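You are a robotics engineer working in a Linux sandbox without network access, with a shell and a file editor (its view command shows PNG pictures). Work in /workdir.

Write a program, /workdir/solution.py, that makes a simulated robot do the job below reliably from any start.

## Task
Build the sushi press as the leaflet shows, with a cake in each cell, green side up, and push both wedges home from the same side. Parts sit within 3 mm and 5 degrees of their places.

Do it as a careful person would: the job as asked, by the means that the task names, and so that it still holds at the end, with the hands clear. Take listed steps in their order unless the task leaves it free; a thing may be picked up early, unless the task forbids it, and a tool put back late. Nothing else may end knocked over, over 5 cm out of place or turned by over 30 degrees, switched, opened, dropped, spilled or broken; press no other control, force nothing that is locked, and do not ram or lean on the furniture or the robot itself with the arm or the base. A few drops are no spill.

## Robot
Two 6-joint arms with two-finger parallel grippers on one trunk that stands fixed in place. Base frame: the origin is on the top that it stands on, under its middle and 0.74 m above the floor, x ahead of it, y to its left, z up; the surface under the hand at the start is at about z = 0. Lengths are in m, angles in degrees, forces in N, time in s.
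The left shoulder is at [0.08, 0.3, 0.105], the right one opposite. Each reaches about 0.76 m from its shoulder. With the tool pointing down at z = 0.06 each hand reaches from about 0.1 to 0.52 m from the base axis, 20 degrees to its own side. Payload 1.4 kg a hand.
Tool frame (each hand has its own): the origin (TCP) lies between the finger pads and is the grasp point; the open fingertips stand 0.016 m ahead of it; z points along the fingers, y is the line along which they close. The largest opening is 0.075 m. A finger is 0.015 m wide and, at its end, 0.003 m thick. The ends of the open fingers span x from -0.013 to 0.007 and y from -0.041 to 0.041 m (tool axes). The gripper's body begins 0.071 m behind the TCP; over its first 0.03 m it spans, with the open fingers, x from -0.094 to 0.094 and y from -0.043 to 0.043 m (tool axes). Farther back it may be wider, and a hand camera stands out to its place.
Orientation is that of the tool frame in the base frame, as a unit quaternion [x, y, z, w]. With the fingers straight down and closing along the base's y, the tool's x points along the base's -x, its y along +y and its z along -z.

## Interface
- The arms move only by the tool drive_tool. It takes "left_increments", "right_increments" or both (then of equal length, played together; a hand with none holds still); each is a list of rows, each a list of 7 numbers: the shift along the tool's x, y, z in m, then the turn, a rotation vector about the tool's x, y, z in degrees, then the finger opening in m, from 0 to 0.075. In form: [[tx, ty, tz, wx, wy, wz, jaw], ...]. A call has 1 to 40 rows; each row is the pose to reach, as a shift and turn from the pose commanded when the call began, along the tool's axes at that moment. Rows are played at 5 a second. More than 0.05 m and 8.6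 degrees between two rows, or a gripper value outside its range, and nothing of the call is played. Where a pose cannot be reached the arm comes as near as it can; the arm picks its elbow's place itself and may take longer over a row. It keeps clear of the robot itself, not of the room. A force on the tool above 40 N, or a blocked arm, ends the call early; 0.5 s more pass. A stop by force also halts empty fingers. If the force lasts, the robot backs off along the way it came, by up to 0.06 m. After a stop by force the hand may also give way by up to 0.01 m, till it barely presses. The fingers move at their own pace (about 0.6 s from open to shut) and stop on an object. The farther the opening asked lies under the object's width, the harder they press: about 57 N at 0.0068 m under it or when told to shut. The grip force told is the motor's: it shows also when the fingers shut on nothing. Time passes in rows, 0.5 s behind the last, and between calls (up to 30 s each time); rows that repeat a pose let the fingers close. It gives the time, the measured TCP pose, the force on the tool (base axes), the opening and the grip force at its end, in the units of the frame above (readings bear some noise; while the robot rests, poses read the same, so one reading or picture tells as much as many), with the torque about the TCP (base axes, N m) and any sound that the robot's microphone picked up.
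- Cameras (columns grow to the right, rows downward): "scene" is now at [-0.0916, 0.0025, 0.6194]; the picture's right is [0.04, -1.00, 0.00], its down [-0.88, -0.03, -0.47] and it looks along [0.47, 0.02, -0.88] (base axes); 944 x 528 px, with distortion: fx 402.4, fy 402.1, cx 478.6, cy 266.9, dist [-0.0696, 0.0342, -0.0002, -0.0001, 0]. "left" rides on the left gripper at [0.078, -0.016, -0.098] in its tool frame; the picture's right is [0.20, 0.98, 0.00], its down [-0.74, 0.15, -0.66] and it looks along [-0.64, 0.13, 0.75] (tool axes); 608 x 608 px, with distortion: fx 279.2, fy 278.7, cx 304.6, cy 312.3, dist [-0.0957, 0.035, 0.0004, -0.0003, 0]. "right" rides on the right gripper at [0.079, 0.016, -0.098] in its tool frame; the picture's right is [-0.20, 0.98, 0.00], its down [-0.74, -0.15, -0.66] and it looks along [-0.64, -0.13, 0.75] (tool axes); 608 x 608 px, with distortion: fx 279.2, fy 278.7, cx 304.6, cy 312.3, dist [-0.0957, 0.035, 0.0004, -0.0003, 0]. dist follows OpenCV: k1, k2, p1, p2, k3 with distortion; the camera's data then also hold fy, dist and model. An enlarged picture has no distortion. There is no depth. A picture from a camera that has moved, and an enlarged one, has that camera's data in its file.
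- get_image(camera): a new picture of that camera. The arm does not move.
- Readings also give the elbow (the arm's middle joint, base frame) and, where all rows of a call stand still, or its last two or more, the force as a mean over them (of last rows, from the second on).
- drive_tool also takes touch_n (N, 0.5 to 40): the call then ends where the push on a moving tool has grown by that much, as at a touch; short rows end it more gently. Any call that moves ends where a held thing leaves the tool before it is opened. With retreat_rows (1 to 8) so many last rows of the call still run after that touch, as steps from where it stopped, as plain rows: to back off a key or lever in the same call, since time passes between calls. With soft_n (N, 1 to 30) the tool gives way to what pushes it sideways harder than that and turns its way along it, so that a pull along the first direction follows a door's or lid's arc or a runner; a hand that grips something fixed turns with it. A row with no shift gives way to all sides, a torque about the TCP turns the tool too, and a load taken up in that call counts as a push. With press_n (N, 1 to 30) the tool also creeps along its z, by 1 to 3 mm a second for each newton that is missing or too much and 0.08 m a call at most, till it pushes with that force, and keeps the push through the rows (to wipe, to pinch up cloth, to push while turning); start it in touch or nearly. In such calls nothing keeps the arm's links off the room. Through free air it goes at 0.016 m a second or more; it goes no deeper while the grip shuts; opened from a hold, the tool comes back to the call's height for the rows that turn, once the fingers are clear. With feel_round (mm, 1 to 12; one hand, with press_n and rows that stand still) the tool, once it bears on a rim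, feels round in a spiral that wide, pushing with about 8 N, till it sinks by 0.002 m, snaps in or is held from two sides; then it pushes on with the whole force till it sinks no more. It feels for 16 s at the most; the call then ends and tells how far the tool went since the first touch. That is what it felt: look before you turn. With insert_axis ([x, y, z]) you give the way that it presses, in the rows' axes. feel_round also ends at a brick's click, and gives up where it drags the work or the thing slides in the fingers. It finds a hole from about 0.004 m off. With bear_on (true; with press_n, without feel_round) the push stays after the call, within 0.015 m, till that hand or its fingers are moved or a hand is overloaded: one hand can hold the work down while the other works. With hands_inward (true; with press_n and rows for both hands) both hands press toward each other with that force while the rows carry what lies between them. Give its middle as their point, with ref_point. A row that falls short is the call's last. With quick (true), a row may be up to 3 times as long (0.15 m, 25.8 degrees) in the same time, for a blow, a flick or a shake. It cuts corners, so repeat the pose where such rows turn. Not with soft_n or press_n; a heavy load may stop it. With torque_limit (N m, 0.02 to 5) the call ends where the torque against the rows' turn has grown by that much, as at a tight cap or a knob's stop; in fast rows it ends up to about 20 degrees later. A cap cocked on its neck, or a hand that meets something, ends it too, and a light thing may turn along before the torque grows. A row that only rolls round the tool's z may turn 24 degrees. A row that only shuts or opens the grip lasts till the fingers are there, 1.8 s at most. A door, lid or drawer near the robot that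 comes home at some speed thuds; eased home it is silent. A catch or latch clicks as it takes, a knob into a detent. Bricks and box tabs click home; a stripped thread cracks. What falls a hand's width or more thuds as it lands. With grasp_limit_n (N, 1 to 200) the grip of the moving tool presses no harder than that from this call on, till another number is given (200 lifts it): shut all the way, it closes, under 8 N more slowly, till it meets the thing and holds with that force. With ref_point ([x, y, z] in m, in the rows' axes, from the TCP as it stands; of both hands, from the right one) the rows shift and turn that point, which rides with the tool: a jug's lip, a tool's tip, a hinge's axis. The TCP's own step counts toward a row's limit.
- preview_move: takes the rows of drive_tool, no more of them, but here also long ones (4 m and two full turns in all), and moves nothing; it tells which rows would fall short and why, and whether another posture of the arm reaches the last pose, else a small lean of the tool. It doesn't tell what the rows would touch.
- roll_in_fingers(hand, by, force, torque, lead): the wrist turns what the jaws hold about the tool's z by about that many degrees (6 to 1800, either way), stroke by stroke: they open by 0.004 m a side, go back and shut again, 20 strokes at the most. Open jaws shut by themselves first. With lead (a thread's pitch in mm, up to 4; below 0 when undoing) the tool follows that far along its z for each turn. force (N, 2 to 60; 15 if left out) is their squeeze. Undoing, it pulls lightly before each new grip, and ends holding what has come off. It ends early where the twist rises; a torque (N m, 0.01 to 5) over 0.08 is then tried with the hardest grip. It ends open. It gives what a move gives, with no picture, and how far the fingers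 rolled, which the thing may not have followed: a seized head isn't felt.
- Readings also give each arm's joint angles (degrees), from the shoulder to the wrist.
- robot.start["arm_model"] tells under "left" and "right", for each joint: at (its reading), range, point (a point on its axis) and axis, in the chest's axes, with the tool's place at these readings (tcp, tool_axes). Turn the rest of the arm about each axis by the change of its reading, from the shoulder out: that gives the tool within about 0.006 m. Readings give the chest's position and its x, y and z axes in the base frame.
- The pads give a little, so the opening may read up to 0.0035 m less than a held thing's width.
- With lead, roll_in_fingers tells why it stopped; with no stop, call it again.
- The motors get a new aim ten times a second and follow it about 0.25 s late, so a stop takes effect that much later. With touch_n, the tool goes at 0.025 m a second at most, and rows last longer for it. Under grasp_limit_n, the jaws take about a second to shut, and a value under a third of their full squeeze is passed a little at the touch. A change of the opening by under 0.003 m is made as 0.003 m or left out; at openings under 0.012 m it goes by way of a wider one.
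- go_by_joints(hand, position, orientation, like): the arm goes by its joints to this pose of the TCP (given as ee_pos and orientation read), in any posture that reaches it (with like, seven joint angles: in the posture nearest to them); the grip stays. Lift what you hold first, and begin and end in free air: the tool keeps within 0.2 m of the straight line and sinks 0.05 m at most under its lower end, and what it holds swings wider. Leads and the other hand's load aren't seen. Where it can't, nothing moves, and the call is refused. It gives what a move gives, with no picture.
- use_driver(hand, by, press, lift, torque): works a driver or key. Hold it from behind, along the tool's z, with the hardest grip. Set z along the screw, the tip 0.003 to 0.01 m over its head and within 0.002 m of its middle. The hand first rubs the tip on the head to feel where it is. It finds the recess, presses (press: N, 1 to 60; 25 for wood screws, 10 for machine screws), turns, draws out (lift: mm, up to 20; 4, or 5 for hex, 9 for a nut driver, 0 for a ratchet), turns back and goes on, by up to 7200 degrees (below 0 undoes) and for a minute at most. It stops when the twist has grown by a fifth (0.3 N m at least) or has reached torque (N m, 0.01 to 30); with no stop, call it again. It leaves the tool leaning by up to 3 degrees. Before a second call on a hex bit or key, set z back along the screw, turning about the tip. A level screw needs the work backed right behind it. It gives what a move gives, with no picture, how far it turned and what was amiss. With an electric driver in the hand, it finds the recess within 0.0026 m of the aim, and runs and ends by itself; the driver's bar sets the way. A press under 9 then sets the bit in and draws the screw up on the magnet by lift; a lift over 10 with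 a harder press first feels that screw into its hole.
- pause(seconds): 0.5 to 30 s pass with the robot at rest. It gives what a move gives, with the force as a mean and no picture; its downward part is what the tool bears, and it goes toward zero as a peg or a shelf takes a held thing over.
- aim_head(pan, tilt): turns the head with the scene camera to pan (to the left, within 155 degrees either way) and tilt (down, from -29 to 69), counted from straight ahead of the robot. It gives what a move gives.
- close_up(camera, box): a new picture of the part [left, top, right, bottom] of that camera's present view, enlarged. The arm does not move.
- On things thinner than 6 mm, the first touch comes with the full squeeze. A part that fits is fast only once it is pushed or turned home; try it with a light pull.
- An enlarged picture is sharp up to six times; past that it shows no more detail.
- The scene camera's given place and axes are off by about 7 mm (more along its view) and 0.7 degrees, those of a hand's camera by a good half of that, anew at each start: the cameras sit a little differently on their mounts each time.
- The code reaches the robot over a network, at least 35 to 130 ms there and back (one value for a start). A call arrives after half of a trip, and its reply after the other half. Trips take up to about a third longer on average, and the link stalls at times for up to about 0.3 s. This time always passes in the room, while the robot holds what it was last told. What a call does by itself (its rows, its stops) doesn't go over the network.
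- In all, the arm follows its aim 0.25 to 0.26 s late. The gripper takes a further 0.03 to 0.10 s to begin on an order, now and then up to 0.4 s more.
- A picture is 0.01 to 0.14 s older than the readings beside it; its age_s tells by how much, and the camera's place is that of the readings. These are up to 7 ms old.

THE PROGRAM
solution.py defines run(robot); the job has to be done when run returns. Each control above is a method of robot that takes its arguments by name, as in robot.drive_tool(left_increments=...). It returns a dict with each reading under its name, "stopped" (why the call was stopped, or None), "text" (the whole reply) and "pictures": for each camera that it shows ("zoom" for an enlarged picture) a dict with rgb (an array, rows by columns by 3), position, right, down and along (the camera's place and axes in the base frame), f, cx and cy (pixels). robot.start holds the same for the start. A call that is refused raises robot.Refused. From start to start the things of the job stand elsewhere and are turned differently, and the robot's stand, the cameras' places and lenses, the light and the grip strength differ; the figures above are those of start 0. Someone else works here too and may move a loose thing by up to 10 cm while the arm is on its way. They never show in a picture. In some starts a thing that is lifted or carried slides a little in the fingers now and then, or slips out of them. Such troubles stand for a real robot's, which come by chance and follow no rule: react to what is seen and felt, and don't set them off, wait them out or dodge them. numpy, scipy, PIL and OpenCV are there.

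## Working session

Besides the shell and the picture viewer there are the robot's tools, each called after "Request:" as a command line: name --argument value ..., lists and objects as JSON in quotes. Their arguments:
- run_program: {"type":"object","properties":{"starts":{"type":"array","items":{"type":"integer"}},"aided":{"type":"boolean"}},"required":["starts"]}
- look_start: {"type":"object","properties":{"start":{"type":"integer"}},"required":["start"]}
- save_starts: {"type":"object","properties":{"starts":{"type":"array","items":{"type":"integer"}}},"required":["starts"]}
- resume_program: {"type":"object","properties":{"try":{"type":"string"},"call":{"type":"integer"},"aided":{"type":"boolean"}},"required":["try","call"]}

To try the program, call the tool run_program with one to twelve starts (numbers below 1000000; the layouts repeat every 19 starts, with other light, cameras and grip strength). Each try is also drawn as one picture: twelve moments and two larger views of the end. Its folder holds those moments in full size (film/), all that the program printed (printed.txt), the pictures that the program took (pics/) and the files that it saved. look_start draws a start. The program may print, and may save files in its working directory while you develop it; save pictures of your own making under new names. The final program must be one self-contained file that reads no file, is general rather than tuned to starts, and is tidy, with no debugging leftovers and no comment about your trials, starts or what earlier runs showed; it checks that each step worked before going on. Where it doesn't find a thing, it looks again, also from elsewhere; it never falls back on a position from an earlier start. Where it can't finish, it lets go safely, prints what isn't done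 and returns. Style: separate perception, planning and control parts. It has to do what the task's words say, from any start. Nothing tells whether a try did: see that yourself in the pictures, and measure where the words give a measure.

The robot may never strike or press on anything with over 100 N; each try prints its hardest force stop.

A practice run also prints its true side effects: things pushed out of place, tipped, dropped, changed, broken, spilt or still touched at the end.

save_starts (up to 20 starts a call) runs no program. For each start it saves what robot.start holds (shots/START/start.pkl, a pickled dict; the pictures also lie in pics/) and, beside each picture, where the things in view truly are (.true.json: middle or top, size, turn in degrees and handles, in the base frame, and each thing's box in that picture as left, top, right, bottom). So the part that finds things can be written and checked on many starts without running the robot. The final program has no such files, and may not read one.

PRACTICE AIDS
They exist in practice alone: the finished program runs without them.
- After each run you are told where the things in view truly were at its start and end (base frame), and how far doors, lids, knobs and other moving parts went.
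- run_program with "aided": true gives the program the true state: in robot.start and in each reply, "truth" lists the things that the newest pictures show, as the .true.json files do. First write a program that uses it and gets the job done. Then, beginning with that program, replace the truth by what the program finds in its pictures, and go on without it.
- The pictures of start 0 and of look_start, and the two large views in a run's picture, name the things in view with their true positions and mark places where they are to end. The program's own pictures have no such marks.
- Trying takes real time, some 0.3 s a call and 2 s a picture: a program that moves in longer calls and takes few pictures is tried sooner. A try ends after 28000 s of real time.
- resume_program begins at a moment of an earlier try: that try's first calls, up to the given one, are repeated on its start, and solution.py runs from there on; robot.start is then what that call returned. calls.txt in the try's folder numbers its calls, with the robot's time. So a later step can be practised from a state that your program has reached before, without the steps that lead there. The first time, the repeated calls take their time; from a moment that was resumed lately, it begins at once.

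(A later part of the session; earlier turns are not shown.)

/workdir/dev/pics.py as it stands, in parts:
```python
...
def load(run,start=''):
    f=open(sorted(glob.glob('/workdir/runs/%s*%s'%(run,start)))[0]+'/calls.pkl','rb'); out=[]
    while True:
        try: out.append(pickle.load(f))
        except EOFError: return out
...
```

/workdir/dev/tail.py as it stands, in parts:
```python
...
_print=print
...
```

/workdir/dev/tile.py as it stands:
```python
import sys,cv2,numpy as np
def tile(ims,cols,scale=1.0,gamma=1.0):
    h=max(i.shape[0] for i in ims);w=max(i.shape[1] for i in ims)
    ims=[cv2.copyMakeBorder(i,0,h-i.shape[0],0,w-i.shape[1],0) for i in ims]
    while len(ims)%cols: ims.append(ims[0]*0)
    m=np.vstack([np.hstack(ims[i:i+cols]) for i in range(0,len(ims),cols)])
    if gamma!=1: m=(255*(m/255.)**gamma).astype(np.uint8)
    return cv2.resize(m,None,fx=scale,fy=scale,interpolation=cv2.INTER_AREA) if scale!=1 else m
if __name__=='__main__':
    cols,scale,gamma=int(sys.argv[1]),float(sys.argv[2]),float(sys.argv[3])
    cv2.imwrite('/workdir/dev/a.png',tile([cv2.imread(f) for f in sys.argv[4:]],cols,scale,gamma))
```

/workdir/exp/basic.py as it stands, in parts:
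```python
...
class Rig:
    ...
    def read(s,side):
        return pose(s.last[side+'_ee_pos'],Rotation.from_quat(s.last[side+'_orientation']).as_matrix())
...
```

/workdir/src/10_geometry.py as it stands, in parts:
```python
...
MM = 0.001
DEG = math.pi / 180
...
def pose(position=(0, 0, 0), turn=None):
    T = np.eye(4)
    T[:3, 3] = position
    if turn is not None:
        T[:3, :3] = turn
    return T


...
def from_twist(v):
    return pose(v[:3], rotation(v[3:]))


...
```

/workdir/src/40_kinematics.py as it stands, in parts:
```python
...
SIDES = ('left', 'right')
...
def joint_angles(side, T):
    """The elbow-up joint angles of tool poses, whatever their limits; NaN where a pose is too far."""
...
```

```bash
cd /workdir && cat src/62_eyes.py
```

```text
# ======================================================================================
# Perception: taking pictures and keeping the world up to date
# ======================================================================================
SURE, GOOD, FAIR, POOR = 0.7, 0.52, 0.45, 0.35


def box_round(lens, camera, points, margin):
    """The box of a camera's plain picture that holds the points and a margin (m) round them."""
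    points = (np.asarray(points)[:, None] + margin * np.vstack([np.eye(3), -np.eye(3)])).reshape(-1, 3)
    local = apply(inverse(camera), points)
    flat = np.clip(local[:, :2] / np.maximum(local[:, 2:], 0.02), -1.4, 1.4)
    square = np.minimum((flat ** 2).sum(1, keepdims=True), 2.0)
    pixels = flat * (1 + lens['dist'][0] * square + lens['dist'][1] * square ** 2) * lens['f'] + (lens['cx'], lens['cy'])
    size = np.array(lens['rgb'].shape[1::-1])
    span = size * np.clip((np.ptp(np.clip(pixels, 0, size), axis=0) / size).max(), 0.22, 1)
    middle = (np.clip(pixels, 0, size).min(0) + np.clip(pixels, 0, size).max(0)) / 2
    corner = np.clip(middle - span / 2, 0, size - span)
    return [int(v) for v in np.r_[corner, corner + span]]


def carried_over(covariance, source, target):
    """The covariance of one frame's pose as felt in another frame."""
    A = adjoint(inverse(target) @ source)
    return A @ covariance @ A.T


def lengthwise(body):
    """A covariance for how little the long, plain edges of the bar tell about its place along them."""
    return spread((12 * (body.kind == 'bar'), 0, 0), 0)


def seat_priors(slot, base, fall):
    """The ways in which a part may lie after it was let go that far out of its slot, the right one first."""
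    body, home = slot.body, slot.body.T
    if body.kind == 'wedge':
        tipped = home @ shift(y=-10.75 * MM) @ turn(X, 6 * DEG) @ shift(y=7 * MM)
        return [Prior(body, spread((0.7, slack, 0.25), (tilt, 1, 1.5)), T)
                for T, slack, tilt in ((home, 2.5, 0.4), (tipped, 4, 1.2), (tipped @ shift(y=-10 * MM), 7, 3))]
    twist = min(4.0, 0.15 / body.shape.radius)
    priors = [Prior(body, spread(2 + out / (4 * MM), twist + out / (3 * MM), pose(body.shape.centre)), moved(home, out * base.T[:3, 2]))
              for out in dict.fromkeys((0.0, fall / 2, fall))]
    if body.kind == 'cake':
        priors += [Prior(body, spread(4, 5, pose(body.shape.centre)), home @ lying('cake', rest, yaw=k * 90 * DEG))
                   for rest, _ in RESTS['cake'][1:] for k in range(4)]
    return priors + [Prior(body, priors[0].covariance, T) for T in body.look_alikes()]


class Eyes:
    """Takes pictures and fits the world and the arms' calibrations to them."""

    def __init__(self, rig, arms, world):
        self.rig, self.arms, self.world = rig, arms, world
        self.lenses, self.whites = rig.robot.start['pictures'], {}
        self.scene = self.scene_prior = None

    def _picture(self, name, camera=None, points=None, margin=0.0):
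        lens = self.lenses[name]
        box = [0, 0, *lens['rgb'].shape[1::-1]] if points is None else box_round(lens, camera.T, points, margin)
        return self.rig.call('close_up', camera=name, box=box)['pictures']['zoom']

    def _classified(self, name, view, whole):
        """Whole pictures tell the colour of the table in this camera, by which materials are told apart."""
        whites = self.whites.setdefault(name, [])
        white = view.table_colour() if whole and len(whites) < 3 else None
        if white is not None:
            whites.append(white)
        view.classify(np.median(whites, axis=0) if whites else np.full(3, np.median(view.coarse)))
        return view

    def aim_head(self, pan):
        self.rig.call('aim_head', pan=float(pan), tilt=58.0)
        self.scene = None

    def scene_view(self, points=None, margin=0.0):
        picture = self._picture('scene', self.scene, points, margin)
        if self.scene is None:
            self.scene = Node(told_pose(picture))
            self.scene_prior = Prior(self.scene, spread((5, 5, 8), 0.6))
        screens = [node for arm in self.arms.values() for node in arm.nodes()]
        return self._classified('scene', View(picture, self.scene, screens, 4 * MM), points is None)

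    def hand_view(self, arm, points=None, margin=0.0):
        picture = self._picture(arm.side, arm.camera, points, margin)
        arm.update(told_pose(picture) @ inverse(arm.calibration.told_mount))
        screens = arm.nodes()
        for node in screens[len(LINKS):]:
            node.ride_on(arm.camera)
        view = View(picture, arm.camera, screens[:2] + screens[len(LINKS):-1], (1.2 if arm.calibrated else 4) * MM, True)
        return self._classified(arm.side, view, points is None)

    def _learn(self, arm, covariance):
        arm.calibration.learn(arm.q, arm.camera.T, covariance)

    def _expect(self, arm):
        mean, covariance = arm.calibration.expected_camera(arm.q)
        return Prior(arm.camera, covariance, mean)

    # ---------------------------------------------------------------- the scene camera
    def find_base(self):
        """Finds the base in the whole scene picture."""
        view = self.scene_view()
        zone = self.world.zone() if self.world.home is not None else ((0.1, 0.6), (-0.45, 0.45))
        seated = self.world.press()[1:] if self.world.of_kind('base') else []
        found = search({'base': 1}, [view], [], zone, 0.25 if seated else 0.4)
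        if not found:
            return None
        T = max((found[0].T @ flip for flip in symmetries('base')), key=lambda T: T[0, 1])
        if self.world.home is None:
            self.world.bodies.append(found[0])
            self.world.home = T[:3, 3] * (1, 1, 0)
        self.world.base.T = T
        return view

    def check_press(self, views=None):
        """Follows small shifts of the press in the scene camera; False if it is not where it was."""
        base = self.world.base
        views = views or [self.scene_view(base.corners(), 10 * MM)]
        before, pairs = base.T, [(view, body) for view in views for body in self.world.press()]
        share, number, _ = locate(pairs, self.world.bodies, Prior(base, base.level_spread((2, 2, 0.01), (0.01, 0.01, 1))), 2)
        if share < POOR or number < 150 or np.abs(apply(before, base.shape.corners) - base.corners()).max() < 1.5 * MM:
            base.T = before
        return share >= POOR or number < 150

    def survey(self, wide=None):
        """Looks the whole table over with the scene camera: forgets what has moved and searches for what is missing."""
        world, first = self.world, wide is not None
        (near, far), (right, left) = world.zone() * (1, 0.97) + ((0.06, 0), (0.04, 0))
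        x, y = (near + far) / 2 - 0.04, world.home[1]
        views = [self.scene_view([(a, b, 0) for a in xs for b in ys], 10 * MM)
                 for xs in ((near, x), (x, far)) for ys in ((right + 0.08, y), (y, left - 0.08))]
        views.append(wide or self.scene_view())
        if first:
            self._level_scene(views)
        elif not self.check_press(views) and not (self.find_base() and self.check_press(views)):
            raise Trouble('the press is not to be seen')
        for body in world.loose() + ([] if first else world.of_kind(*BOARDS)):
            traces = trace_all([(view, body) for view in views], world.bodies, 5)
            share, number = agreement(traces, 2.5)
            if share < 0.45 or number < 25:
                world.bodies.remove(body)
        for kinds in SEARCH_ROUNDS[1:]:
            self._search(kinds, views, 0.4 if kinds == BOARDS else 0.47)
            if first and kinds == BOARDS:
                self._level_scene(views)
                self._find_leaflet(views)
        if first:
            self._level_scene(views)
        return views[-1]

    def _search(self, kinds, views, least):
        """Searches for the missing things of some kinds; again after a find, which may have drawn attention from others."""
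        world, found = self.world, True
        while found:
            found = search(world.missing(kinds), views, world.bodies, world.zone(), least)
            world.bodies += found

    def _level_scene(self, views):
        """Corrects the scene camera's pose so that the things found lie flat on the table."""
        world, things = self.world, [body for body in self.world.bodies if body.kind != 'leaflet']
        for reach in (6, 4):
            priors = [(world.ground() if body.kind in RESTS else Ground([])).resting_prior(body, 20, 5) for body in things]
            refine([(view, body) for view in views for body in things], world.bodies, priors + [self.scene_prior], reach)
        for body in world.of_kind('base', *BOARDS):
            body.T = Ground([]).resting_prior(body, 1, 1).mean

    def _find_leaflet(self, views):
        """The leaflet stands behind the press; where it isn't made out, the arms keep further off."""
        leaflet = Body('leaflet', pose(self.world.home + (0.164, 0, 0)))
        prior = Prior(leaflet, spread((18, 18, 1), (0.3, 1, 4)))
        if locate([(view, leaflet) for view in views], self.world.bodies + [leaflet], prior, 5)[0] < GOOD:
            leaflet.T = moved(prior.mean, -0.02 * X)
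        self.world.bodies.append(leaflet)

    # ---------------------------------------------------------------- the hands' cameras
    def fit_press(self, arm, views, without=None):
        """Finds where the hand's camera is against the press; False if the press doesn't show as it should."""
        pairs = [(view, body) for view in views for body in self.world.press() if body is not without]
        before, prior = arm.camera.T, self._expect(arm)
        wider = Prior(arm.camera, prior.covariance + carried_over(spread((1.5, 1.5, 0.5), 0.3), self.world.base.T, before), prior.mean)
        share, number, _ = locate(pairs, self.world.bodies, wider, 3 if arm.calibrated else 8)
        if share < (POOR if arm.calibrated else FAIR) or number < 100:
            arm.camera.T = before
            return False
        self._learn(arm, refine(pairs, self.world.bodies, [prior], 4)[1][arm.camera])
        return True

    def fit_pushed_press(self, arm, view):
        """The same for a press that the hand may have shifted or tilted, from which the arm must not learn."""
        prior, play = self._expect(arm), spread((1.5, 4, 0.5), (1.2, 0.2, 1.2))
        prior = Prior(arm.camera, prior.covariance + carried_over(play, self.world.base.T, arm.camera.T), arm.camera.T)
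        return locate([(view, body) for body in self.world.press()], self.world.bodies, prior, 5)[0] > POOR

    def fit_held(self, arm, views):
        """Finds how the held part sits in the fingers: as it was taken, or slid between the pads. False if it doesn't show."""
        body, taken = arm.held, arm.camera.T @ arm.held_at
        pads, fits = inverse(taken) @ arm.tool() @ PAD, []
        if body.kind == 'cake':
            body.shape = squashed_cake(int(np.abs(pads[:3, 1]).argmax()), min(1.0, round(arm.width() / arm.held_width, 2)))
        for shifts, turns in (((0.7, 1.2, 0.7), (1, 1, 1)), ((6, 1.5, 6), (1.5, 10, 1.5))):
            body.T = taken
            prior = Prior(body, spread(shifts, turns, pads) + lengthwise(body) / 3)
            share, number, _ = locate([(view, body) for view in views], self.world.bodies, prior, 4)
            fits.append((share * number / (number + 5) - 0.08 * len(fits), len(fits), body.T))
            if fits[-1][0] > SURE - 0.05:
                break
        share, slid, T = max(fits, key=lambda fit: fit[0])
        body.T = T if share > POOR else taken
        if (slid or len(views) > 1) and share > FAIR:
            arm.held_at = body.local
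        return share > POOR

    def learn_from_grip(self, arm, grip):
        """The part's faces lie against the pads, which shows where the camera is on the hand."""
        mount = inverse(arm.held.T @ grip.square) @ arm.camera.T
        arm.calibration.learn_mount(mount, spread((50, 0.5, 50), (1, 30, 1), inverse(mount) @ PAD))
        arm.calibration.pin(arm.q, arm.camera.T)

    def fit_loose(self, arm, body):
        """Finds a loose part near where it should be, from close by; False if it isn't there."""
        world, view = self.world, self.hand_view(arm, body.corners(), 22 * MM)
        camera_prior, fits = self._expect(arm), []
        for T in [body.T] + body.look_alikes():
            body.T = T
            prior = world.ground().resting_prior(body, 2, 2)
            prior = Prior(body, prior.covariance + lengthwise(body), prior.mean)
            play = carried_over(camera_prior.covariance, arm.camera.T, T) + spread(1.5, min(4.0, 0.1 / body.shape.radius))
            share, number, _ = locate([(view, body)], world.bodies, Prior(body, prior.covariance + play), 5)
            fits.append((support(share, number) * (0.95 if fits else 1), share, number, prior, body.T))
        _, share, number, prior, body.T = max(fits, key=lambda fit: fit[0])
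        if share < SURE - 0.1 * (body.kind != 'wedge'):
            rival = self._search_near(body, [view], 40 * MM)
            if rival and rival.agreement > share + 0.03:
                body.T = rival.T
                return True
        if share < GOOD or number < 40:
            return False
        before = arm.camera.T, body.T
        covariances = refine([(view, body)], world.bodies, [camera_prior, prior], 4)[1]
        if camera_prior.cost() + prior.cost() < 25:
            self._learn(arm, covariances[arm.camera])
        else:
            arm.camera.T, body.T = before
        return True

    def _search_near(self, body, views, reach):
        others = [b for b in self.world.bodies if b is not body]
        found = search({body.kind: 1}, views, others, body.middle()[:2, None] + (-reach, reach))
        return found[0] if found else None

    def find_again(self, arm, body):
        """Searches the hand's whole picture for a part that has gone from its place; forgets it if it isn't there."""
        found = self._search_near(body, [self.hand_view(arm)], 0.14)
        if found:
            body.T = found.T
        else:
            self.world.forget(body)

    def fit_seated(self, arm, slot, fall):
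        """Finds a part that was let go that far out of its slot; False if it doesn't show near there."""
        body, base = slot.body, self.world.base
        view = self.hand_view(arm, body.corners(), 30 * MM)
        self.fit_press(arm, [view], without=body)
        home, fits = body.T, []
        for prior in seat_priors(slot, base, fall):
            body.T = prior.mean
            share, number, _ = locate([(view, body)], self.world.bodies, prior, 3)
            fits.append((share * number / (number + 5) - 0.04 * bool(fits), body.T))
            if fits[0][0] > SURE and body.kind != 'wedge':
                break
        share, T = max(fits, key=lambda fit: fit[0])
        body.T = T if share > FAIR else home
        return share > FAIR

    def search_missing(self, arm):
        """Searches the hand's whole picture for whatever is missing; gives the view."""
        view = self.hand_view(arm)
        for kinds in SEARCH_ROUNDS[2:]:
            self._search(kinds, [view], 0.5)
        return view
```

```bash
cd /workdir && sed -n '/#359 /,/#377 /p' runs/027_start4/dev.txt | cut -c10-200; cd runs/027_start4/ov && python3 /workdir/dev/tile.py 4 0.62 1 361_103_held.jpg 368_105_press.jpg 373_106_held.jpg 376_107_seated.jpg; ls /workdir/dev/a.png
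```

```text
 #359     shut {'grasp_limit_n': 2.0} w 42.3 N 4.3
 #361     held True 0.61/243 moved [ 1.   0.5  0.3 -0.4  0.2 -0.2] w 42.3 err [ 8.  -0.7 -0.4] yaw 72/-109 tilt 0/0
 #362     check True 0.70/2608 [0. 0. 0. 0. 0. 0.]
 #362 PUT right w50 tilt 15 cam-low jaw 60 g0.0 c0.7 drop 0.025 at [385.6 -43.3  89.4]
 #368     held True 0.71/205 moved [ 0.1  0.  -0.2  0.5 -0.3  0.1] w 42.3 err [4.2 0.6 0.2] yaw -92/88 tilt 0/1
 #368     press right True 0.57/813 cam moved [ 0.1 -0.7 -0.6 -0.7 -0.1 -0.1] mount [ 1.9 -0.3  0.7] sd [0.7 0.6 0.7]
 #369       drive right 2 [0.2 0.1 1.2] {'touch_n': 8.0} F [-0.7  0.2 -1.4] w 42.3   
 #369     feel_to left 0.3 [0.  0.1 0.3] 0.1 deg
 #370       drive right 4 [ 5.9  0.2 20.2] {'touch_n': 5.0} F [-1.4 -0.8 -2. ] w 42.3 stopped in row 3 (right hand): the force on the tool changed by as muc  
 #371       drive right 3 [ 2.4  0.2 12.8] {'touch_n': 8.0} F [-2.5 -3.1  0.9] w 40.5 stopped in row 3 (right hand): the force on the tool changed by as muc  
 #372       drive right 3 [-1.6  2.1  8.6] {'touch_n': 12.8} F [ 1.4 -2.4  3.1] w 39.8   
 #372     feel_to left 5.2 [-0.8 -4.8  1.5] 1.4 deg
 #373     held True 0.71/155 moved [-0.1  0.1  0.9 -0.8  0.8 -0.2] w 39.8 err [ 3.2 -5.   7.3] yaw -92/88 tilt 2/47
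 #376     press right True 0.57/871 cam moved [ 0.8  2.1  1.7  0.8 -0.1  0. ] mount [ 1.9 -0.2  0.8] sd [0.7 0.6 0.7]
 #376     seated True 0.39/187 [ 1.1  0.5 -0.8] TRUE [ 1.   1.  12.2] 4.1 deg err [  4.3   1.3 -13. ] yaw -91/88 tilt 4/61
 #376 PICK lid right w16 tilt 15 cam-low jaw 42 g1.1 c0.0 drop None at [ 349.5 -254.4   52.9] 
 #380     loose lid True 0.75/767 moved [-0.4  0.6 -0.   0.1 -0.2  0.1] cam [-0.6  1.6  0.6 -0.1  0.1  0.2] err [ 6.2  0.2 -0.2] yaw 90/-90 tilt 0/0
 #382       drive right 4 [ 6.4  0.9 19.4] {'touch_n': 5.0} F [-0.2 -0.7  0.9] w 40.8   
 #382     feel_to left 2.5 [ 0.3  2.3 -1.1] 0.6 deg
 #383       drive right 2 [1.4 0.2 3.6] {'touch_n': 5.0} F [-0.3  0.2  0.9] w 40.8   
 #383     feel_to left 2.0 [-0.5  1.8 -0.6] 0.4 deg
 #385     shut {'grasp_limit_n': 40.0} w 15.5 N 33.8
 #387     held True 0.76/517 moved [ 0.4  0.7  0.1  0.4 -0.2 -0.1] w 15.5 err [6.4 0.6 0.4] yaw 90/-90 tilt 1/0
 #388     check True 0.64/2865 [0. 0. 0. 0. 0. 0.]
 #388 PUT right w16 tilt 15 cam-low jaw 26 g0.0 c0.9 drop 0.0 at [387.1   2.3 102.4]
 #395     held True 0.73/522 moved [-0.1 -0.  -0.3  0.4  1.8 -0.4] w 15.5 err [4.3 1.7 0.9] yaw 88/-92 tilt 2/3
 #395     press right True 0.66/604 cam moved [-0.8 -0.8  0.7  0.   0.   0. ] mount [ 1.5 -0.2  0.8] sd [0.6 0.6 0.7]
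 #396       drive right 2 [-0.1  0.3 -1. ] {'touch_n': 8.0} F [2.  1.3 0.9] w 15.5   
 #396     feel_to left 3.3 [ 0.  -3.3  0.4] 1.3 deg
 #397     held True 0.70/521 moved [ 0.   0.   0.  -0.   0.1 -0. ] w 15.5 err [ 5.4  1.2 -0.3] yaw 88/-92 tilt 1/2
 #397     press right True 0.67/587 cam moved [ 0.4  0.7  0.5  0.   0.1 -0.1] mount [ 1.5 -0.2  0.9] sd [0.6 0.6 0.7]
 #398       drive right 2 [ 0.6 -0.6  0.1] {'touch_n': 8.0} F [-1.1 -1.4 -0.2] w 15.5   
 #398     feel_to left 2.4 [-0.  -2.4  0.4] 1.1 deg
 #399     held True 0.72/522 moved [-0.  0. -0. -0. -0. -0.] w 15.5 err [ 5.3  1.2 -0.4] yaw 88/-92 tilt 1/2
 #399     press right True 0.66/581 cam moved [ 0.3  0.3 -0.1 -0.   0.1 -0. ] mount [ 1.5 -0.2  0.9] sd [0.6 0.6 0.7]
 #400       drive right 2 [ 0.1 -0.4  0.4] {'touch_n': 8.0} F [0.2 0.3 2.1] w 15.5   
 #400     feel_to left 2.4 [ 0.  -2.3  0.6] 0.8 deg
 #401     held True 0.71/524 moved [ 0.  0.  0. -0.  0. -0.] w 15.5 err [5.4 1.3 0.1] yaw 88/-93 tilt 1/2
 #401     press right True 0.65/591 cam moved [ 0.2 -0.2  0.2  0.   0.   0. ] mount [ 1.5 -0.2  0.9] sd [0.6 0.6 0.7]
 #402       drive right 2 [-0.3 -0.3 -0.2] {'touch_n': 8.0} F [1.2 0.5 1.7] w 15.5   
 #402     feel_to left 2.3 [-0.3 -2.2  0.3] 0.9 deg
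 #403     check True 0.64/1727 [0. 0. 0. 0. 0. 0.]
 #403 PUT right w16 tilt 17 cam-low jaw 32 g0.0 c0.8 drop None at [195.6  -3.3  44.1]
 #407     held True 0.66/518 moved [ 0.  -0.1  0.1 -0.1 -0.   0.1] w 15.5 err [ 4.5 -0.8 -1.2] yaw -0/179 tilt 1/1
 #409       drive right 3 [ 4.3 -1.2 14.3] {'touch_n': 5.0} F [0.8 2.  2.7] w 15.5 stopped in row 3 (right hand): the force on the tool changed by as muc  
 #410       drive right 2 [ 0.2 -2.7  2.3] {'touch_n': 8.0} F [0.  2.4 5. ] w 15.5   
 #410     feel_to left 2.8 [0.5 1.7 2.2] 0.7 deg
 #412 PICK lid right w16 tilt 15 cam-low jaw 42 g1.1 c0.0 drop None at [194.4  -0.8  45. ] 
 #416     loose lid True 0.74/766 moved [ 0.4 -1.7 -0.3 -0.  -0.  -1. ] cam [ 0.6  0.8 -1.  -0.1  0.1  0.1] err [ 4.9 -0.5 -0.3] yaw -1/178 tilt 0/0
 #418       drive right 4 [ 5.3 -0.9 20.1] {'touch_n': 5.0} F [-0.3  0.6  1.5] w 41.5   
 #418     feel_to left 0.9 [ 0.9 -0.1  0. ] 0.2 deg
 #419       drive right 2 [ 1.2 -0.2  3.8] {'touch_n': 5.0} F [-0.7 -0.1  1.3] w 41.5   
 #419     feel_to left 1.2 [ 0.9 -0.9 -0.1] 0.2 deg
 #421     shut {'grasp_limit_n': 40.0} w 15.5 N 33.9
 #423     held True 0.69/513 moved [ 0.5  0.3 -0.   0.1  0.4 -0.2] w 15.5 err [ 5.2 -0.5 -0.2] yaw -1/178 tilt 1/0
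 #424     check True 0.00/0 [0. 0. 0. 0. 0. 0.]
 #424 PUT right w16 tilt 15 cam-low jaw 26 g0.0 c0.8 drop 0.0 at [386.8   0.6 102.7]
 #428     held True 0.72/515 moved [ 0.2  0.2 -0.4  0.5 -0.5 -0.2] w 15.5 err [5.7 1.5 0.3] yaw 88/-92 tilt 0/1
 #428     press right True 0.62/692 cam moved [ 0.2  0.1  1.   0.2  0.1 -0. ] mount [ 1.4 -0.2  0.8] sd [0.5 0.6 0.6]
 #429       drive right 2 [ 0.1 -0.6 -0.5] {'touch_n': 8.0} F [-1.2 -2.5 -1.6] w 15.5   
 #429     feel_to left 0.6 [ 0.  -0.5  0.4] 0.1 deg
 #430       drive right 4 [ 5.3 -0.  17.8] {'touch_n': 5.0} F [-2.1 -1.7 -1.7] w 15.5 stopped in row 2 (right hand): the force on the tool changed by as muc  
 #431       drive right 3 [ 4.5 -0.5 14.6] {'touch_n': 8.0} F [-2.4 -1.6 -2.1] w 15.5 stopped in row 2 (right hand): the force on the tool changed by as muc  
 #432       drive right 3 [ 3.7 -0.9 11.3] {'touch_n': 12.8} F [2.1 2.6 7.6] w 15.5   
 #432     feel_to left 3.7 [-0.2  0.2  3.7] 0.3 deg
 #435     press right True 0.66/820 cam moved [ 0.4  0.2 -0.2 -0.2  0.   0. ] mount [ 1.4 -0.2  0.8] sd [0.5 0.6 0.6]
 #435     seated False 0.45/744 [-0. -0. -0.] TRUE [-1.  1.  9.] 0.0 deg err [ 3.7  0.4 -9. ] yaw 88/-92 tilt 0/7
 #439     press right True 0.53/1619 cam moved [ 0.3 -0.2  0.6 -0.1 -0.1 -0.1] mount [ 1.4 -0.2  0.8] sd [0.5 0.6 0.6]
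 #439     seated False 0.43/876 [-0. -0. -0.] TRUE [-1.  1.  9.] 0.0 deg err [ 3.7  0.4 -9. ] yaw 88/-92 tilt 0/7
 #442     press right True 0.55/1861 cam moved [ 0.7 -0.4 -0.1 -0.2 -0.2 -0.1] mount [ 1.4 -0.4  0.8] sd [0.5 0.6 0.7]
 #442     seated True 0.50/899 [-3.1  2.8  1.6] TRUE [-1.  1.  9.] 5.1 deg err [ 6.5  3.4 -7.4] yaw 89/-92 tilt 5/7
 #442 !! The lid does not sit in its place.
 #442 PICK lid left w16 tilt 19 cam-low jaw 42 g1.3 c0.0 drop None at [391.5  32.  103. ] 
 #449     loose lid True 0.71/655 moved [-4.6  1.8  6.6 -3.8  3.2 -1.5] cam [ 0.8 -1.1 -0.8 -0.1  0.2 -0.1] err [ 3.8  0.3 -0.4] yaw 88/-92 tilt 7/7
 #451       drive left 5 [10.9 -0.4 26.1] {'touch_n': 5.0} F [-2.3  0.4 -0.7] w 41.5   
 #451     feel_to left 4.5 [-1.   0.9 -4.3] 0.5 deg
 #452       drive left 2 [1.3 0.1 3.3] {'touch_n': 5.0} F [ 2.6 -1.2  0.9] w 41.5   
 #452     feel_to left 3.3 [-0.4  0.4 -3.3] 0.4 deg
 #453 !! lid: the fingers met something on their way to the lid.
 #460     check True 0.67/4764 [0. 0. 0. 0. 0. 0.]
 #460   survey: missing {} cam [-0.9 -3.4 -9.1 -0.6 -0.2  0. ]
 #460       base        q0.66 [386.7   1.4  70.2] tilt 0 err [4.7 1.4 0.2] yaw -92/-92 tilt 0/0
 #460       mould board q0.66 [377.5 295.7   4. ] tilt 0 
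 #460       cake board  q0.56 [ 371.6 -291.2    4. ] tilt 0 
 #460       leaflet     q0.00 [643.   18.2 129.2] tilt 0 
 #460       bar         q0.78 [ 372.4 -399.1   14.7] tilt 0 err [ 7.4  0.9 -0.3] yaw 0/0 tilt 0/0
 #460       long wall   q0.69 [419.6   0.3  44. ] tilt 0 err [4.6 2.3 0. ] yaw 88/-92 tilt 0/0
 #460       long wall   q0.69 [353.7   2.5  44. ] tilt 0 err [4.7 1.5 0. ] yaw -92/88 tilt 0/0
 #460       cake        q0.67 [386.7   1.4  42.8] tilt 0 err [ 4.7 -0.6 -0.2] yaw 88/-92 tilt 0/0
 #460       cake        q0.65 [388.5  57.4  42.8] tilt 0 err [ 5.5 -1.6 -0.2] yaw -92/-93 tilt 0/0
 #460       lid         q0.65 [386.8   1.3  85.6] tilt 7 err [ 3.8  0.3 -0.4] yaw 88/-92 tilt 7/7
 #460       cake        q0.58 [384.8 -54.6  42.8] tilt 0 err [ 4.8 12.4 -8.2] yaw -92/94 tilt 0/90
 #460       end wall    q0.78 [383.8 -84.5  47. ] tilt 0 err [4.8 1.5 0. ] yaw 178/-2 tilt 0/0
 #460       end wall    q0.77 [389.5  87.4  47. ] tilt 0 err [3.5 1.4 0. ] yaw 178/-2 tilt 0/0
 #460       divider     q0.72 [387.6  29.4  47. ] tilt 0 err [4.6 1.4 0. ] yaw 178/-2 tilt 0/1
 #460       divider     q0.69 [385.7 -26.6  47. ] tilt 0 err [5.7 1.4 0. ] yaw 178/-2 tilt 0/1
 #460       wedge       q0.72 [ 170.5 -152.4   10. ] tilt 178 err [ 5.5  0.6 -0. ] yaw -119/61 tilt 178/0
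 #460       wedge       q0.69 [ 502.8 -259.    19.5] tilt 1 err [4.8 3.  1.5] yaw 65/64 tilt 1/0
 #460 PICK lid left w16 tilt 22 cam-low jaw 42 g1.1 c0.5 drop None at [386.8   5.5 111.3] 
 #463     loose lid True 0.68/783 moved [-0.7 -0.1  0.2 -0.3  0.3 -0.1] cam [ 0.9 -0.5 -0.8 -0.3 -0.  -0.1] err [ 3.9 -0.2 -0.2] yaw 88/-92 tilt 7/7
 #465       drive left 5 [10.  -0.6 23.8] {'touch_n': 5.0} F [ 1.6 -0.4  1.2] w 41.5   
 #465     feel_to left 2.3 [ 0.3  0.2 -2.3] 0.2 deg
 #466       drive left 2 [ 1.4 -0.1  3.4] {'touch_n': 5.0} F [ 1.2 -1.7  1. ] w 41.5   
 #466     feel_to left 1.7 [-0.4  0.1 -1.6] 0.2 deg
 #468     shut {'grasp_limit_n': 40.0} w 15.5 N 32.4
 #470     held True 0.67/510 moved [-0.3 -0.1  0.1 -0.4 -0.2  0.1] w 15.5 err [ 3.8  0.2 -0.2] yaw 88/-92 tilt 7/7
 #471     check True 0.62/1765 [0. 0. 0. 0. 0. 0.]
 #471 PUT left w16 tilt 15 cam-low jaw 26 g0.0 c1.1 drop 0.0 at [386.8   3.1 102.2]
 #474     held True 0.69/510 moved [ 0. -0.  0. -0.  0.  0.] w 15.5 err [3.9 0.5 0.2] yaw 88/-92 tilt 1/1
 #474     press left True 0.58/638 cam moved [ 0.5 -0.2 -0.7  0.   0.2 -0.1] mount [ 0.  -2.8  3.4] sd [0.4 0.7 0.7]
 #475       drive left 2 [-0.8 -0.7  0.3] {'touch_n': 8.0} F [ 1.4 -0.8 -0.4] w 15.5   
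 #475     feel_to left 1.2 [ 0.6  0.8 -0.6] 0.2 deg
 #476     check True 0.62/1705 [0. 0. 0. 0. 0. 0.]
 #476 PUT left w16 tilt 15 cam-low jaw 32 g0.0 c0.8 drop None at [195.9  -1.5  44.1]
 #480     held True 0.66/503 moved [-0.   0.1  0.1  0.1  0.  -0. ] w 15.5 err [ 4.2 -0.9 -0.5] yaw 60/-120 tilt 0/1
 #482       drive left 3 [ 4.   0.1 14.4] {'touch_n': 5.0} F [ 0.4 -2.   1. ] w 15.5 stopped in row 3 (left hand): the force on the tool changed by as much  
 #483       drive left 2 [-0.   1.4  2.6] {'touch_n': 8.0} F [-1.5  2.1  3.9] w 15.5   
 #483     feel_to left 2.6 [-0.5  1.4  2.1] 0.1 deg
 #485 PICK lid right w16 tilt 15 cam-low jaw 42 g1.3 c0.0 drop None at [181.4 -24.   45. ] 
 #495     loose lid True 0.74/746 moved [ 0.8  1.  -0.3 -0.2 -0.1  0.3] cam [-0.7  1.1 -0.1 -0.1  0.1  0.2] err [ 4.   0.8 -0.3] yaw 60/-120 tilt 0/0
 #497       drive right 4 [ 6.2 -0.7 20. ] {'touch_n': 5.0} F [-0.7  0.3  0.1] w 41.8   
 #497     feel_to left 1.3 [-0.5 -0.1 -1.2] 0.2 deg
 #498       drive right 2 [ 1.1 -0.2  3.7] {'touch_n': 5.0} F [ 0.4 -1.3  0.8] w 41.8   
 #498     feel_to left 1.5 [-1.1 -0.4 -1. ] 0.1 deg
 #500     shut {'grasp_limit_n': 40.0} w 29.1 N 32.1
 #502 !! lid: the fingers did not close on the lid as they should.
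 #505 !! Not in place: lid, bar, left wedge, right wedge.
 #505 end
/workdir/dev/a.png
```

View /workdir/dev/a.png

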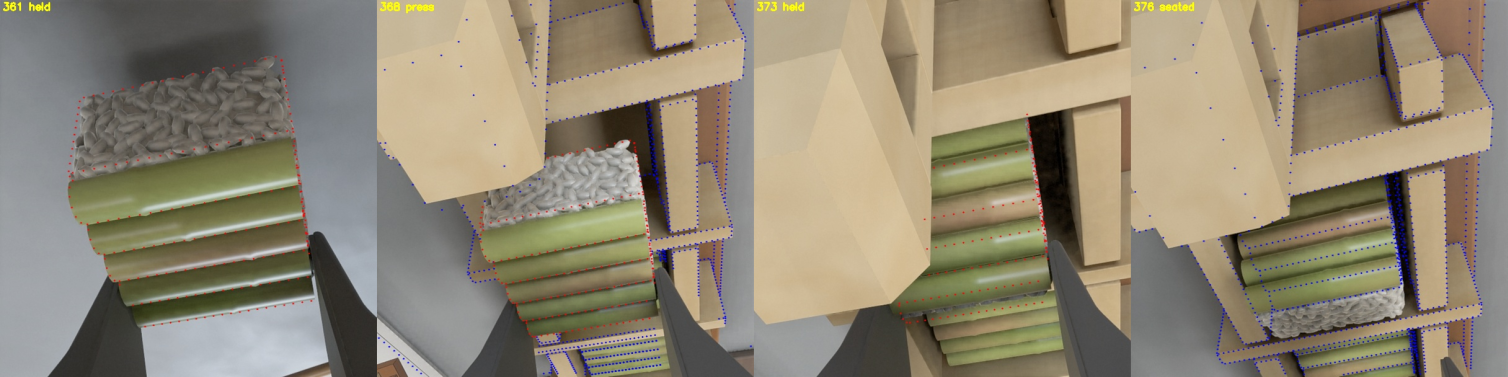

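```bash
cd /workdir && cat src/10_geometry.py | grep -n "^def " ; cat > dev/fr.py <<'E'
exec(open('/workdir/dev/off.py').read())
_log=open('/dev/null','w')
def told(rep,side): return pose(rep[side+'_ee_pos'],Rotation.from_quat(rep[side+'_orientation']).as_matrix())
def series(run):
    calls=load(run); out={s:[] for s in SIDES}; cmd={s:told(calls[0][2],s) for s in SIDES}
    for n,(name,kw,rep) in enumerate(calls):
        if name!='drive_tool': continue
        side='left' if 'left_increments' in kw else 'right'; rows=np.array(kw[side+'_increments'])
        q0=joint_angles(side,cmd[side]); 
        P=[cmd[side]@from_twist(np.r_[r[:3],r[3:6]*DEG]) for r in rows]
        R=told(rep,side); 
        if rep['stopped']: cmd[side]=R; out[side].append((n,True,None,None,None,'touch_n' in kw)); continue
        cmd[side]=P[-1]; q=joint_angles(side,P[-1])
        out[side].append((n,False,(joint_angles(side,R)-q)/DEG,(q-q0)/DEG,(R-P[-1])[:3,3]/MM,'touch_n' in kw))
    return out
if __name__=='__main__':
    run,side,a,b=sys.argv[1:]
    np.set_printoptions(precision=2,suppress=True,linewidth=200,formatter={'float':lambda v:'%6.2f'%v})
    for n,st,e,d,p,t in series(run)[side]:
        if int(a)<=n<=int(b): _print(n,'T' if t else ' ','STOP' if st else 'e%s d%s p%s'%(e,d,p))
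E
python3 dev/fr.py 027_start4 right 345 432
```

```text
19:def unit(v):
24:def rotation(vector):
28:def rotation_vector(matrix):
32:def pose(position=(0, 0, 0), turn=None):
40:def shift(x=0.0, y=0.0, z=0.0):
44:def turn(axis, angle):
48:def inverse(T):
52:def apply(T, points):
56:def from_twist(v):
60:def to_twist(T):
64:def distance(A, B):
70:def blend(A, B, share):
75:def line(A, B, step, angle_step):
82:def moved(T, offset):
86:def skew(points):
91:def frame(position, z, y):
346   e[ -0.13   0.01   0.03  -0.13   0.09   0.10] d[  0.00   0.00   0.00   0.00   0.00   0.00] p[ -0.45  -0.28  -0.24]
347   e[ -0.13   0.01   0.04  -0.14   0.09   0.04] d[  0.00   0.00   0.00   0.00   0.00   0.00] p[ -0.45  -0.28  -0.24]
348   e[ -0.20   0.03   0.01  -0.10   0.26  -0.02] d[  0.00   0.00   0.00   0.00   0.00   0.00] p[ -0.35  -0.28  -0.24]
349   e[ -0.17   0.04   0.00  -0.10   0.26   0.00] d[  0.00   0.00   0.00   0.00   0.00   0.00] p[ -0.25  -0.38  -0.24]
350   e[ -0.01   0.17  -0.35   0.40   0.17  -0.01] d[ 66.11 -13.31  23.36 -14.80 -12.85  61.41] p[  0.29   0.37   0.80]
351   e[ -0.18  -0.02  -0.09   0.36   0.12  -0.21] d[ -0.06   1.13   5.97  -7.18  -0.02  -0.05] p[ -1.18   0.55   0.37]
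353   e[ -0.14   0.01  -0.14   0.28   0.03  -0.03] d[ -0.15   0.06  -0.01  -0.21   0.20  -0.31] p[ -0.74   0.02   0.48]
354 T e[ -0.17  -0.07  -0.16   0.38   0.15  -0.13] d[ -0.02   1.37   3.77  -5.16   0.02  -0.03] p[ -0.74   0.30   0.89]
355 T e[  0.04  -0.03  -0.09   0.31   0.13  -0.08] d[  0.01   0.33   0.68  -1.02  -0.01   0.01] p[ -0.10   0.95   0.44]
356   e[ -0.05   0.02  -0.14   0.30   0.12   0.08] d[  0.00   0.00   0.00   0.00   0.00   0.00] p[ -0.20   0.45   0.44]
357   e[  0.02  -0.14  -0.04   0.26   0.10   0.14] d[  0.00   0.00   0.00   0.00   0.00   0.00] p[ -0.10   0.75   0.64]
358   e[ -0.06  -0.14  -0.00   0.20   0.22   0.07] d[  0.00   0.00   0.00   0.00   0.00   0.00] p[ -0.10   0.75   0.54]
359   e[ -0.06  -0.14  -0.00   0.20   0.22   0.07] d[  0.00   0.00   0.00   0.00   0.00   0.00] p[ -0.10   0.75   0.54]
360   e[  0.03   0.17  -0.06   0.26   0.00  -0.02] d[  0.04  -1.23  -2.48   3.65   0.12   0.14] p[ -0.53   0.82  -0.52]
363   e[ -0.13   0.35  -0.27   0.16   0.31  -0.06] d[  0.23  -2.19  -9.59  11.94  -0.33   0.20] p[  0.58  -0.17  -0.17]
364   e[ -0.23  -0.09  -0.07   0.38   0.01   0.25] d[ 42.14  11.71 -19.94  -3.97  13.16 -53.32] p[ -1.45  -0.96   0.53]
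365   e[ -0.16  -0.48   0.66  -0.53  -0.05   0.21] d[ 42.84  16.44 -22.10   2.70  12.28 -52.22] p[  0.21  -1.36   0.34]
366   e[ -0.02  -0.10   0.06  -0.21  -0.01   0.05] d[  3.18   7.19  -4.18   9.42  -0.74  -0.78] p[  0.57   0.24   0.51]
367   e[  0.00  -0.00  -0.08   0.04   0.07   0.05] d[  0.00  -0.34   3.88  -3.53   0.02   0.01] p[ -0.10   0.26   0.37]
369 T e[ -0.05   0.02  -0.39   0.32   0.08   0.10] d[  0.11   1.24  -1.64   1.57  -0.18  -0.20] p[  0.14   0.05   1.60]
370 T STOP
371 T STOP
372 T e[  0.02  -0.14  -0.16   1.05  -1.14  -0.05] d[  0.34   0.06   1.71  -2.01   0.61   0.06] p[ -0.83  -4.85   1.35]
374   e[  0.04  -0.33   0.30  -0.10   0.19  -0.05] d[  0.00   0.00   0.00   0.00   0.00   0.00] p[ -1.13   0.15   0.85]
375   e[  0.08   0.01   0.06  -0.39   0.26   0.21] d[ -0.03  -0.08  -5.55   5.16   0.76  -0.07] p[  0.11   1.98  -0.13]
377   e[  0.30   0.10  -0.40  -0.05   0.12   0.17] d[  0.00   0.00   0.00   0.00   0.00   0.00] p[ -0.39   3.08   1.27]
378   e[  0.30   0.09  -0.37  -0.07   0.12   0.17] d[  0.00   0.00   0.00   0.00   0.00   0.00] p[ -0.39   3.08   1.17]
379   e[  0.34   0.10   0.29  -0.52   0.57   0.08] d[-30.42 -25.52  40.44  -7.52   3.13 -33.29] p[  0.09   3.49  -1.63]
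381   e[  0.37   0.14   0.32  -0.79   0.55   0.34] d[ -0.30  -0.11   0.10   0.21  -0.05  -0.36] p[  0.85   3.71  -1.89]
382 T e[  0.24   0.02   0.20  -0.43   0.63   0.02] d[ -0.04   0.92   3.81  -4.68  -0.13  -0.04] p[  0.26   3.18  -0.83]
383 T e[  0.46  -0.22   0.37  -0.43   0.30   0.11] d[ -0.01   0.21   0.67  -0.87  -0.10   0.02] p[ -0.55   3.15  -0.52]
384   e[  0.30  -0.11   0.33  -0.50   0.47   0.04] d[  0.00   0.00   0.00   0.00   0.00   0.00] p[ -0.05   2.95  -0.82]
385   e[  0.30  -0.11   0.33  -0.50   0.47   0.04] d[  0.00   0.00   0.00   0.00   0.00   0.00] p[ -0.05   2.95  -0.82]
386   e[  0.22   0.15   0.47  -0.75   0.40   0.28] d[  0.08  -0.83  -2.46   3.15   0.32  -0.07] p[  0.08   2.36  -2.61]
389   e[  0.19   0.28   0.56  -0.48   0.44   0.18] d[  0.01  -0.90 -10.13  11.13   0.41   0.10] p[ -0.88   2.19  -3.74]
390   e[  0.22   0.08   0.15   0.10   0.62   0.52] d[  5.78  -2.98 -12.36  -7.90  -4.32   1.17] p[ -1.76   2.98  -1.85]
391   e[  0.04   0.20  -0.01   0.38   0.56   0.33] d[  0.98   0.61  -1.82  -0.93  -0.18   0.46] p[ -1.68   1.63  -2.02]
392   e[ -0.03   0.03  -0.08   0.17   0.53  -0.26] d[ 24.01  30.51 -34.22   8.08  -0.09  27.86] p[ -0.98   0.77   0.06]
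393   e[  0.16   0.18  -0.43   0.00   0.36  -0.36] d[  3.90   7.46  -3.21   8.48  -0.06   8.32] p[ -0.25   2.60   0.70]
394   e[  0.36  -0.19  -0.06   0.38  -0.30   0.24] d[  0.00  -1.08   5.26  -4.16  -0.01   0.06] p[ -2.56   0.32   1.53]
396 T e[  0.35  -0.05  -0.17   0.60  -1.00  -0.01] d[ -0.64  -1.37   2.12  -1.74   1.71  -0.03] p[ -1.30  -1.52   0.78]
398 T e[  0.38   0.12  -0.47   0.80  -0.93  -0.09] d[ -0.18  -0.24   0.48  -0.42   0.19   0.06] p[ -1.34  -1.05   0.89]
400 T e[  0.29  -0.01  -0.32   0.69  -0.79  -0.00] d[ -0.07   0.01   0.09  -0.15   0.10   0.05] p[ -1.30  -1.30   1.12]
402 T e[  0.35   0.01  -0.31   0.76  -0.91  -0.00] d[ -0.06  -0.02  -0.01  -0.07   0.12  -0.00] p[ -1.58  -1.47   0.90]
404   e[  0.27   0.17  -0.47  -0.06   0.01   0.07] d[  0.08   0.92  -5.05   4.49  -0.69  -0.06] p[ -0.13   2.82   1.01]
405   e[ -0.09   0.04  -0.15  -0.21   0.45  -0.10] d[ 25.62 -27.57  40.77  -9.16 -27.27 111.46] p[ -0.15   1.67   0.64]
406   e[  0.06  -0.07  -0.21  -0.15   0.51   0.18] d[  0.14   1.10  10.18 -11.19  -0.08   0.12] p[ -1.09   2.45   1.47]
408   e[  0.33  -0.19   0.08  -0.35   0.15   0.37] d[  0.05   0.77   2.13  -2.71  -0.09  -0.01] p[ -1.71   2.31   0.84]
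409 T STOP
410 T e[ -0.09  -0.27  -0.17  -0.09   0.18   0.21] d[ -0.13   0.16   0.33   0.01  -0.15  -0.30] p[  0.56   1.66   2.33]
411   e[ -0.07  -0.24  -0.14  -0.49   0.17   0.41] d[  0.00   0.00   0.00   0.00   0.00   0.00] p[  1.06   3.26   2.23]
412   e[ -0.43   0.14   0.12  -0.22   0.26  -0.34] d[ -0.06  -1.44  -4.36   5.19   0.09   0.27] p[  1.67  -0.66  -1.24]
413   e[ -0.01   0.11  -0.04   0.12   0.01   0.03] d[ -0.27  -0.38  -2.68   3.26   0.11  -0.31] p[ -0.07  -0.32  -0.44]
414   e[  0.01   0.13  -0.02   0.08   0.00   0.05] d[  0.00   0.00   0.00   0.00   0.00   0.00] p[ -0.17  -0.22  -0.64]
415   e[ -0.06  -0.22   0.20  -0.11  -0.14   0.13] d[ -0.09   1.93   0.10  -0.21   1.35  -0.44] p[  0.55  -0.58   0.28]
417   e[ -0.09   0.04   0.16  -0.07   0.16   0.02] d[ -0.23  -0.17   0.50   0.05  -0.05   0.75] p[ -0.15  -0.50  -0.92]
418 T e[ -0.32   0.18  -0.22   0.15   0.20  -0.22] d[  0.03   1.02   3.64  -4.69  -0.02   0.03] p[  1.29  -0.25  -0.03]
419 T e[ -0.40   0.08  -0.07   0.13   0.22  -0.19] d[  0.04   0.21   0.69  -0.92  -0.02   0.04] p[  1.45  -0.99  -0.14]
420   e[ -0.20   0.11  -0.03  -0.02   0.24  -0.10] d[  0.00   0.00   0.00   0.00   0.00   0.00] p[  0.45  -0.09  -0.44]
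421   e[ -0.20   0.11  -0.03  -0.02   0.24  -0.10] d[  0.00   0.00   0.00   0.00   0.00   0.00] p[  0.45  -0.09  -0.44]
422   e[ -0.31   0.11   0.13  -0.05   0.04  -0.05] d[ -0.05  -0.73  -2.54   3.34   0.14  -0.08] p[  1.34  -1.15  -1.19]
425   e[ -0.18  -0.01   0.34  -0.28   0.18  -0.09] d[ -0.19  -1.43  -9.63  11.18  -0.13  -0.14] p[  0.32  -0.53  -1.45]
426   e[ -0.06   0.03  -0.01   0.00  -0.44   0.31] d[-24.21  26.56 -42.75  10.41  24.58 -111.68] p[  1.00  -1.21  -0.23]
427   e[ -0.07   0.23  -0.00   0.16  -0.22  -0.01] d[ -0.00  -1.01   5.12  -4.11   0.06  -0.03] p[  0.41  -1.32  -1.79]
429 T e[ -0.18   0.05   0.01   0.10  -0.05  -0.10] d[ -0.12   0.75  -1.35   1.10   0.07   0.10] p[  0.81  -1.38  -0.42]
430 T STOP
431 T STOP
432 T e[  0.10  -0.13  -0.63   0.51  -0.22   0.28] d[ -0.14  -0.32   3.23  -2.93   0.05   0.18] p[ -0.14   0.22   3.76]
```

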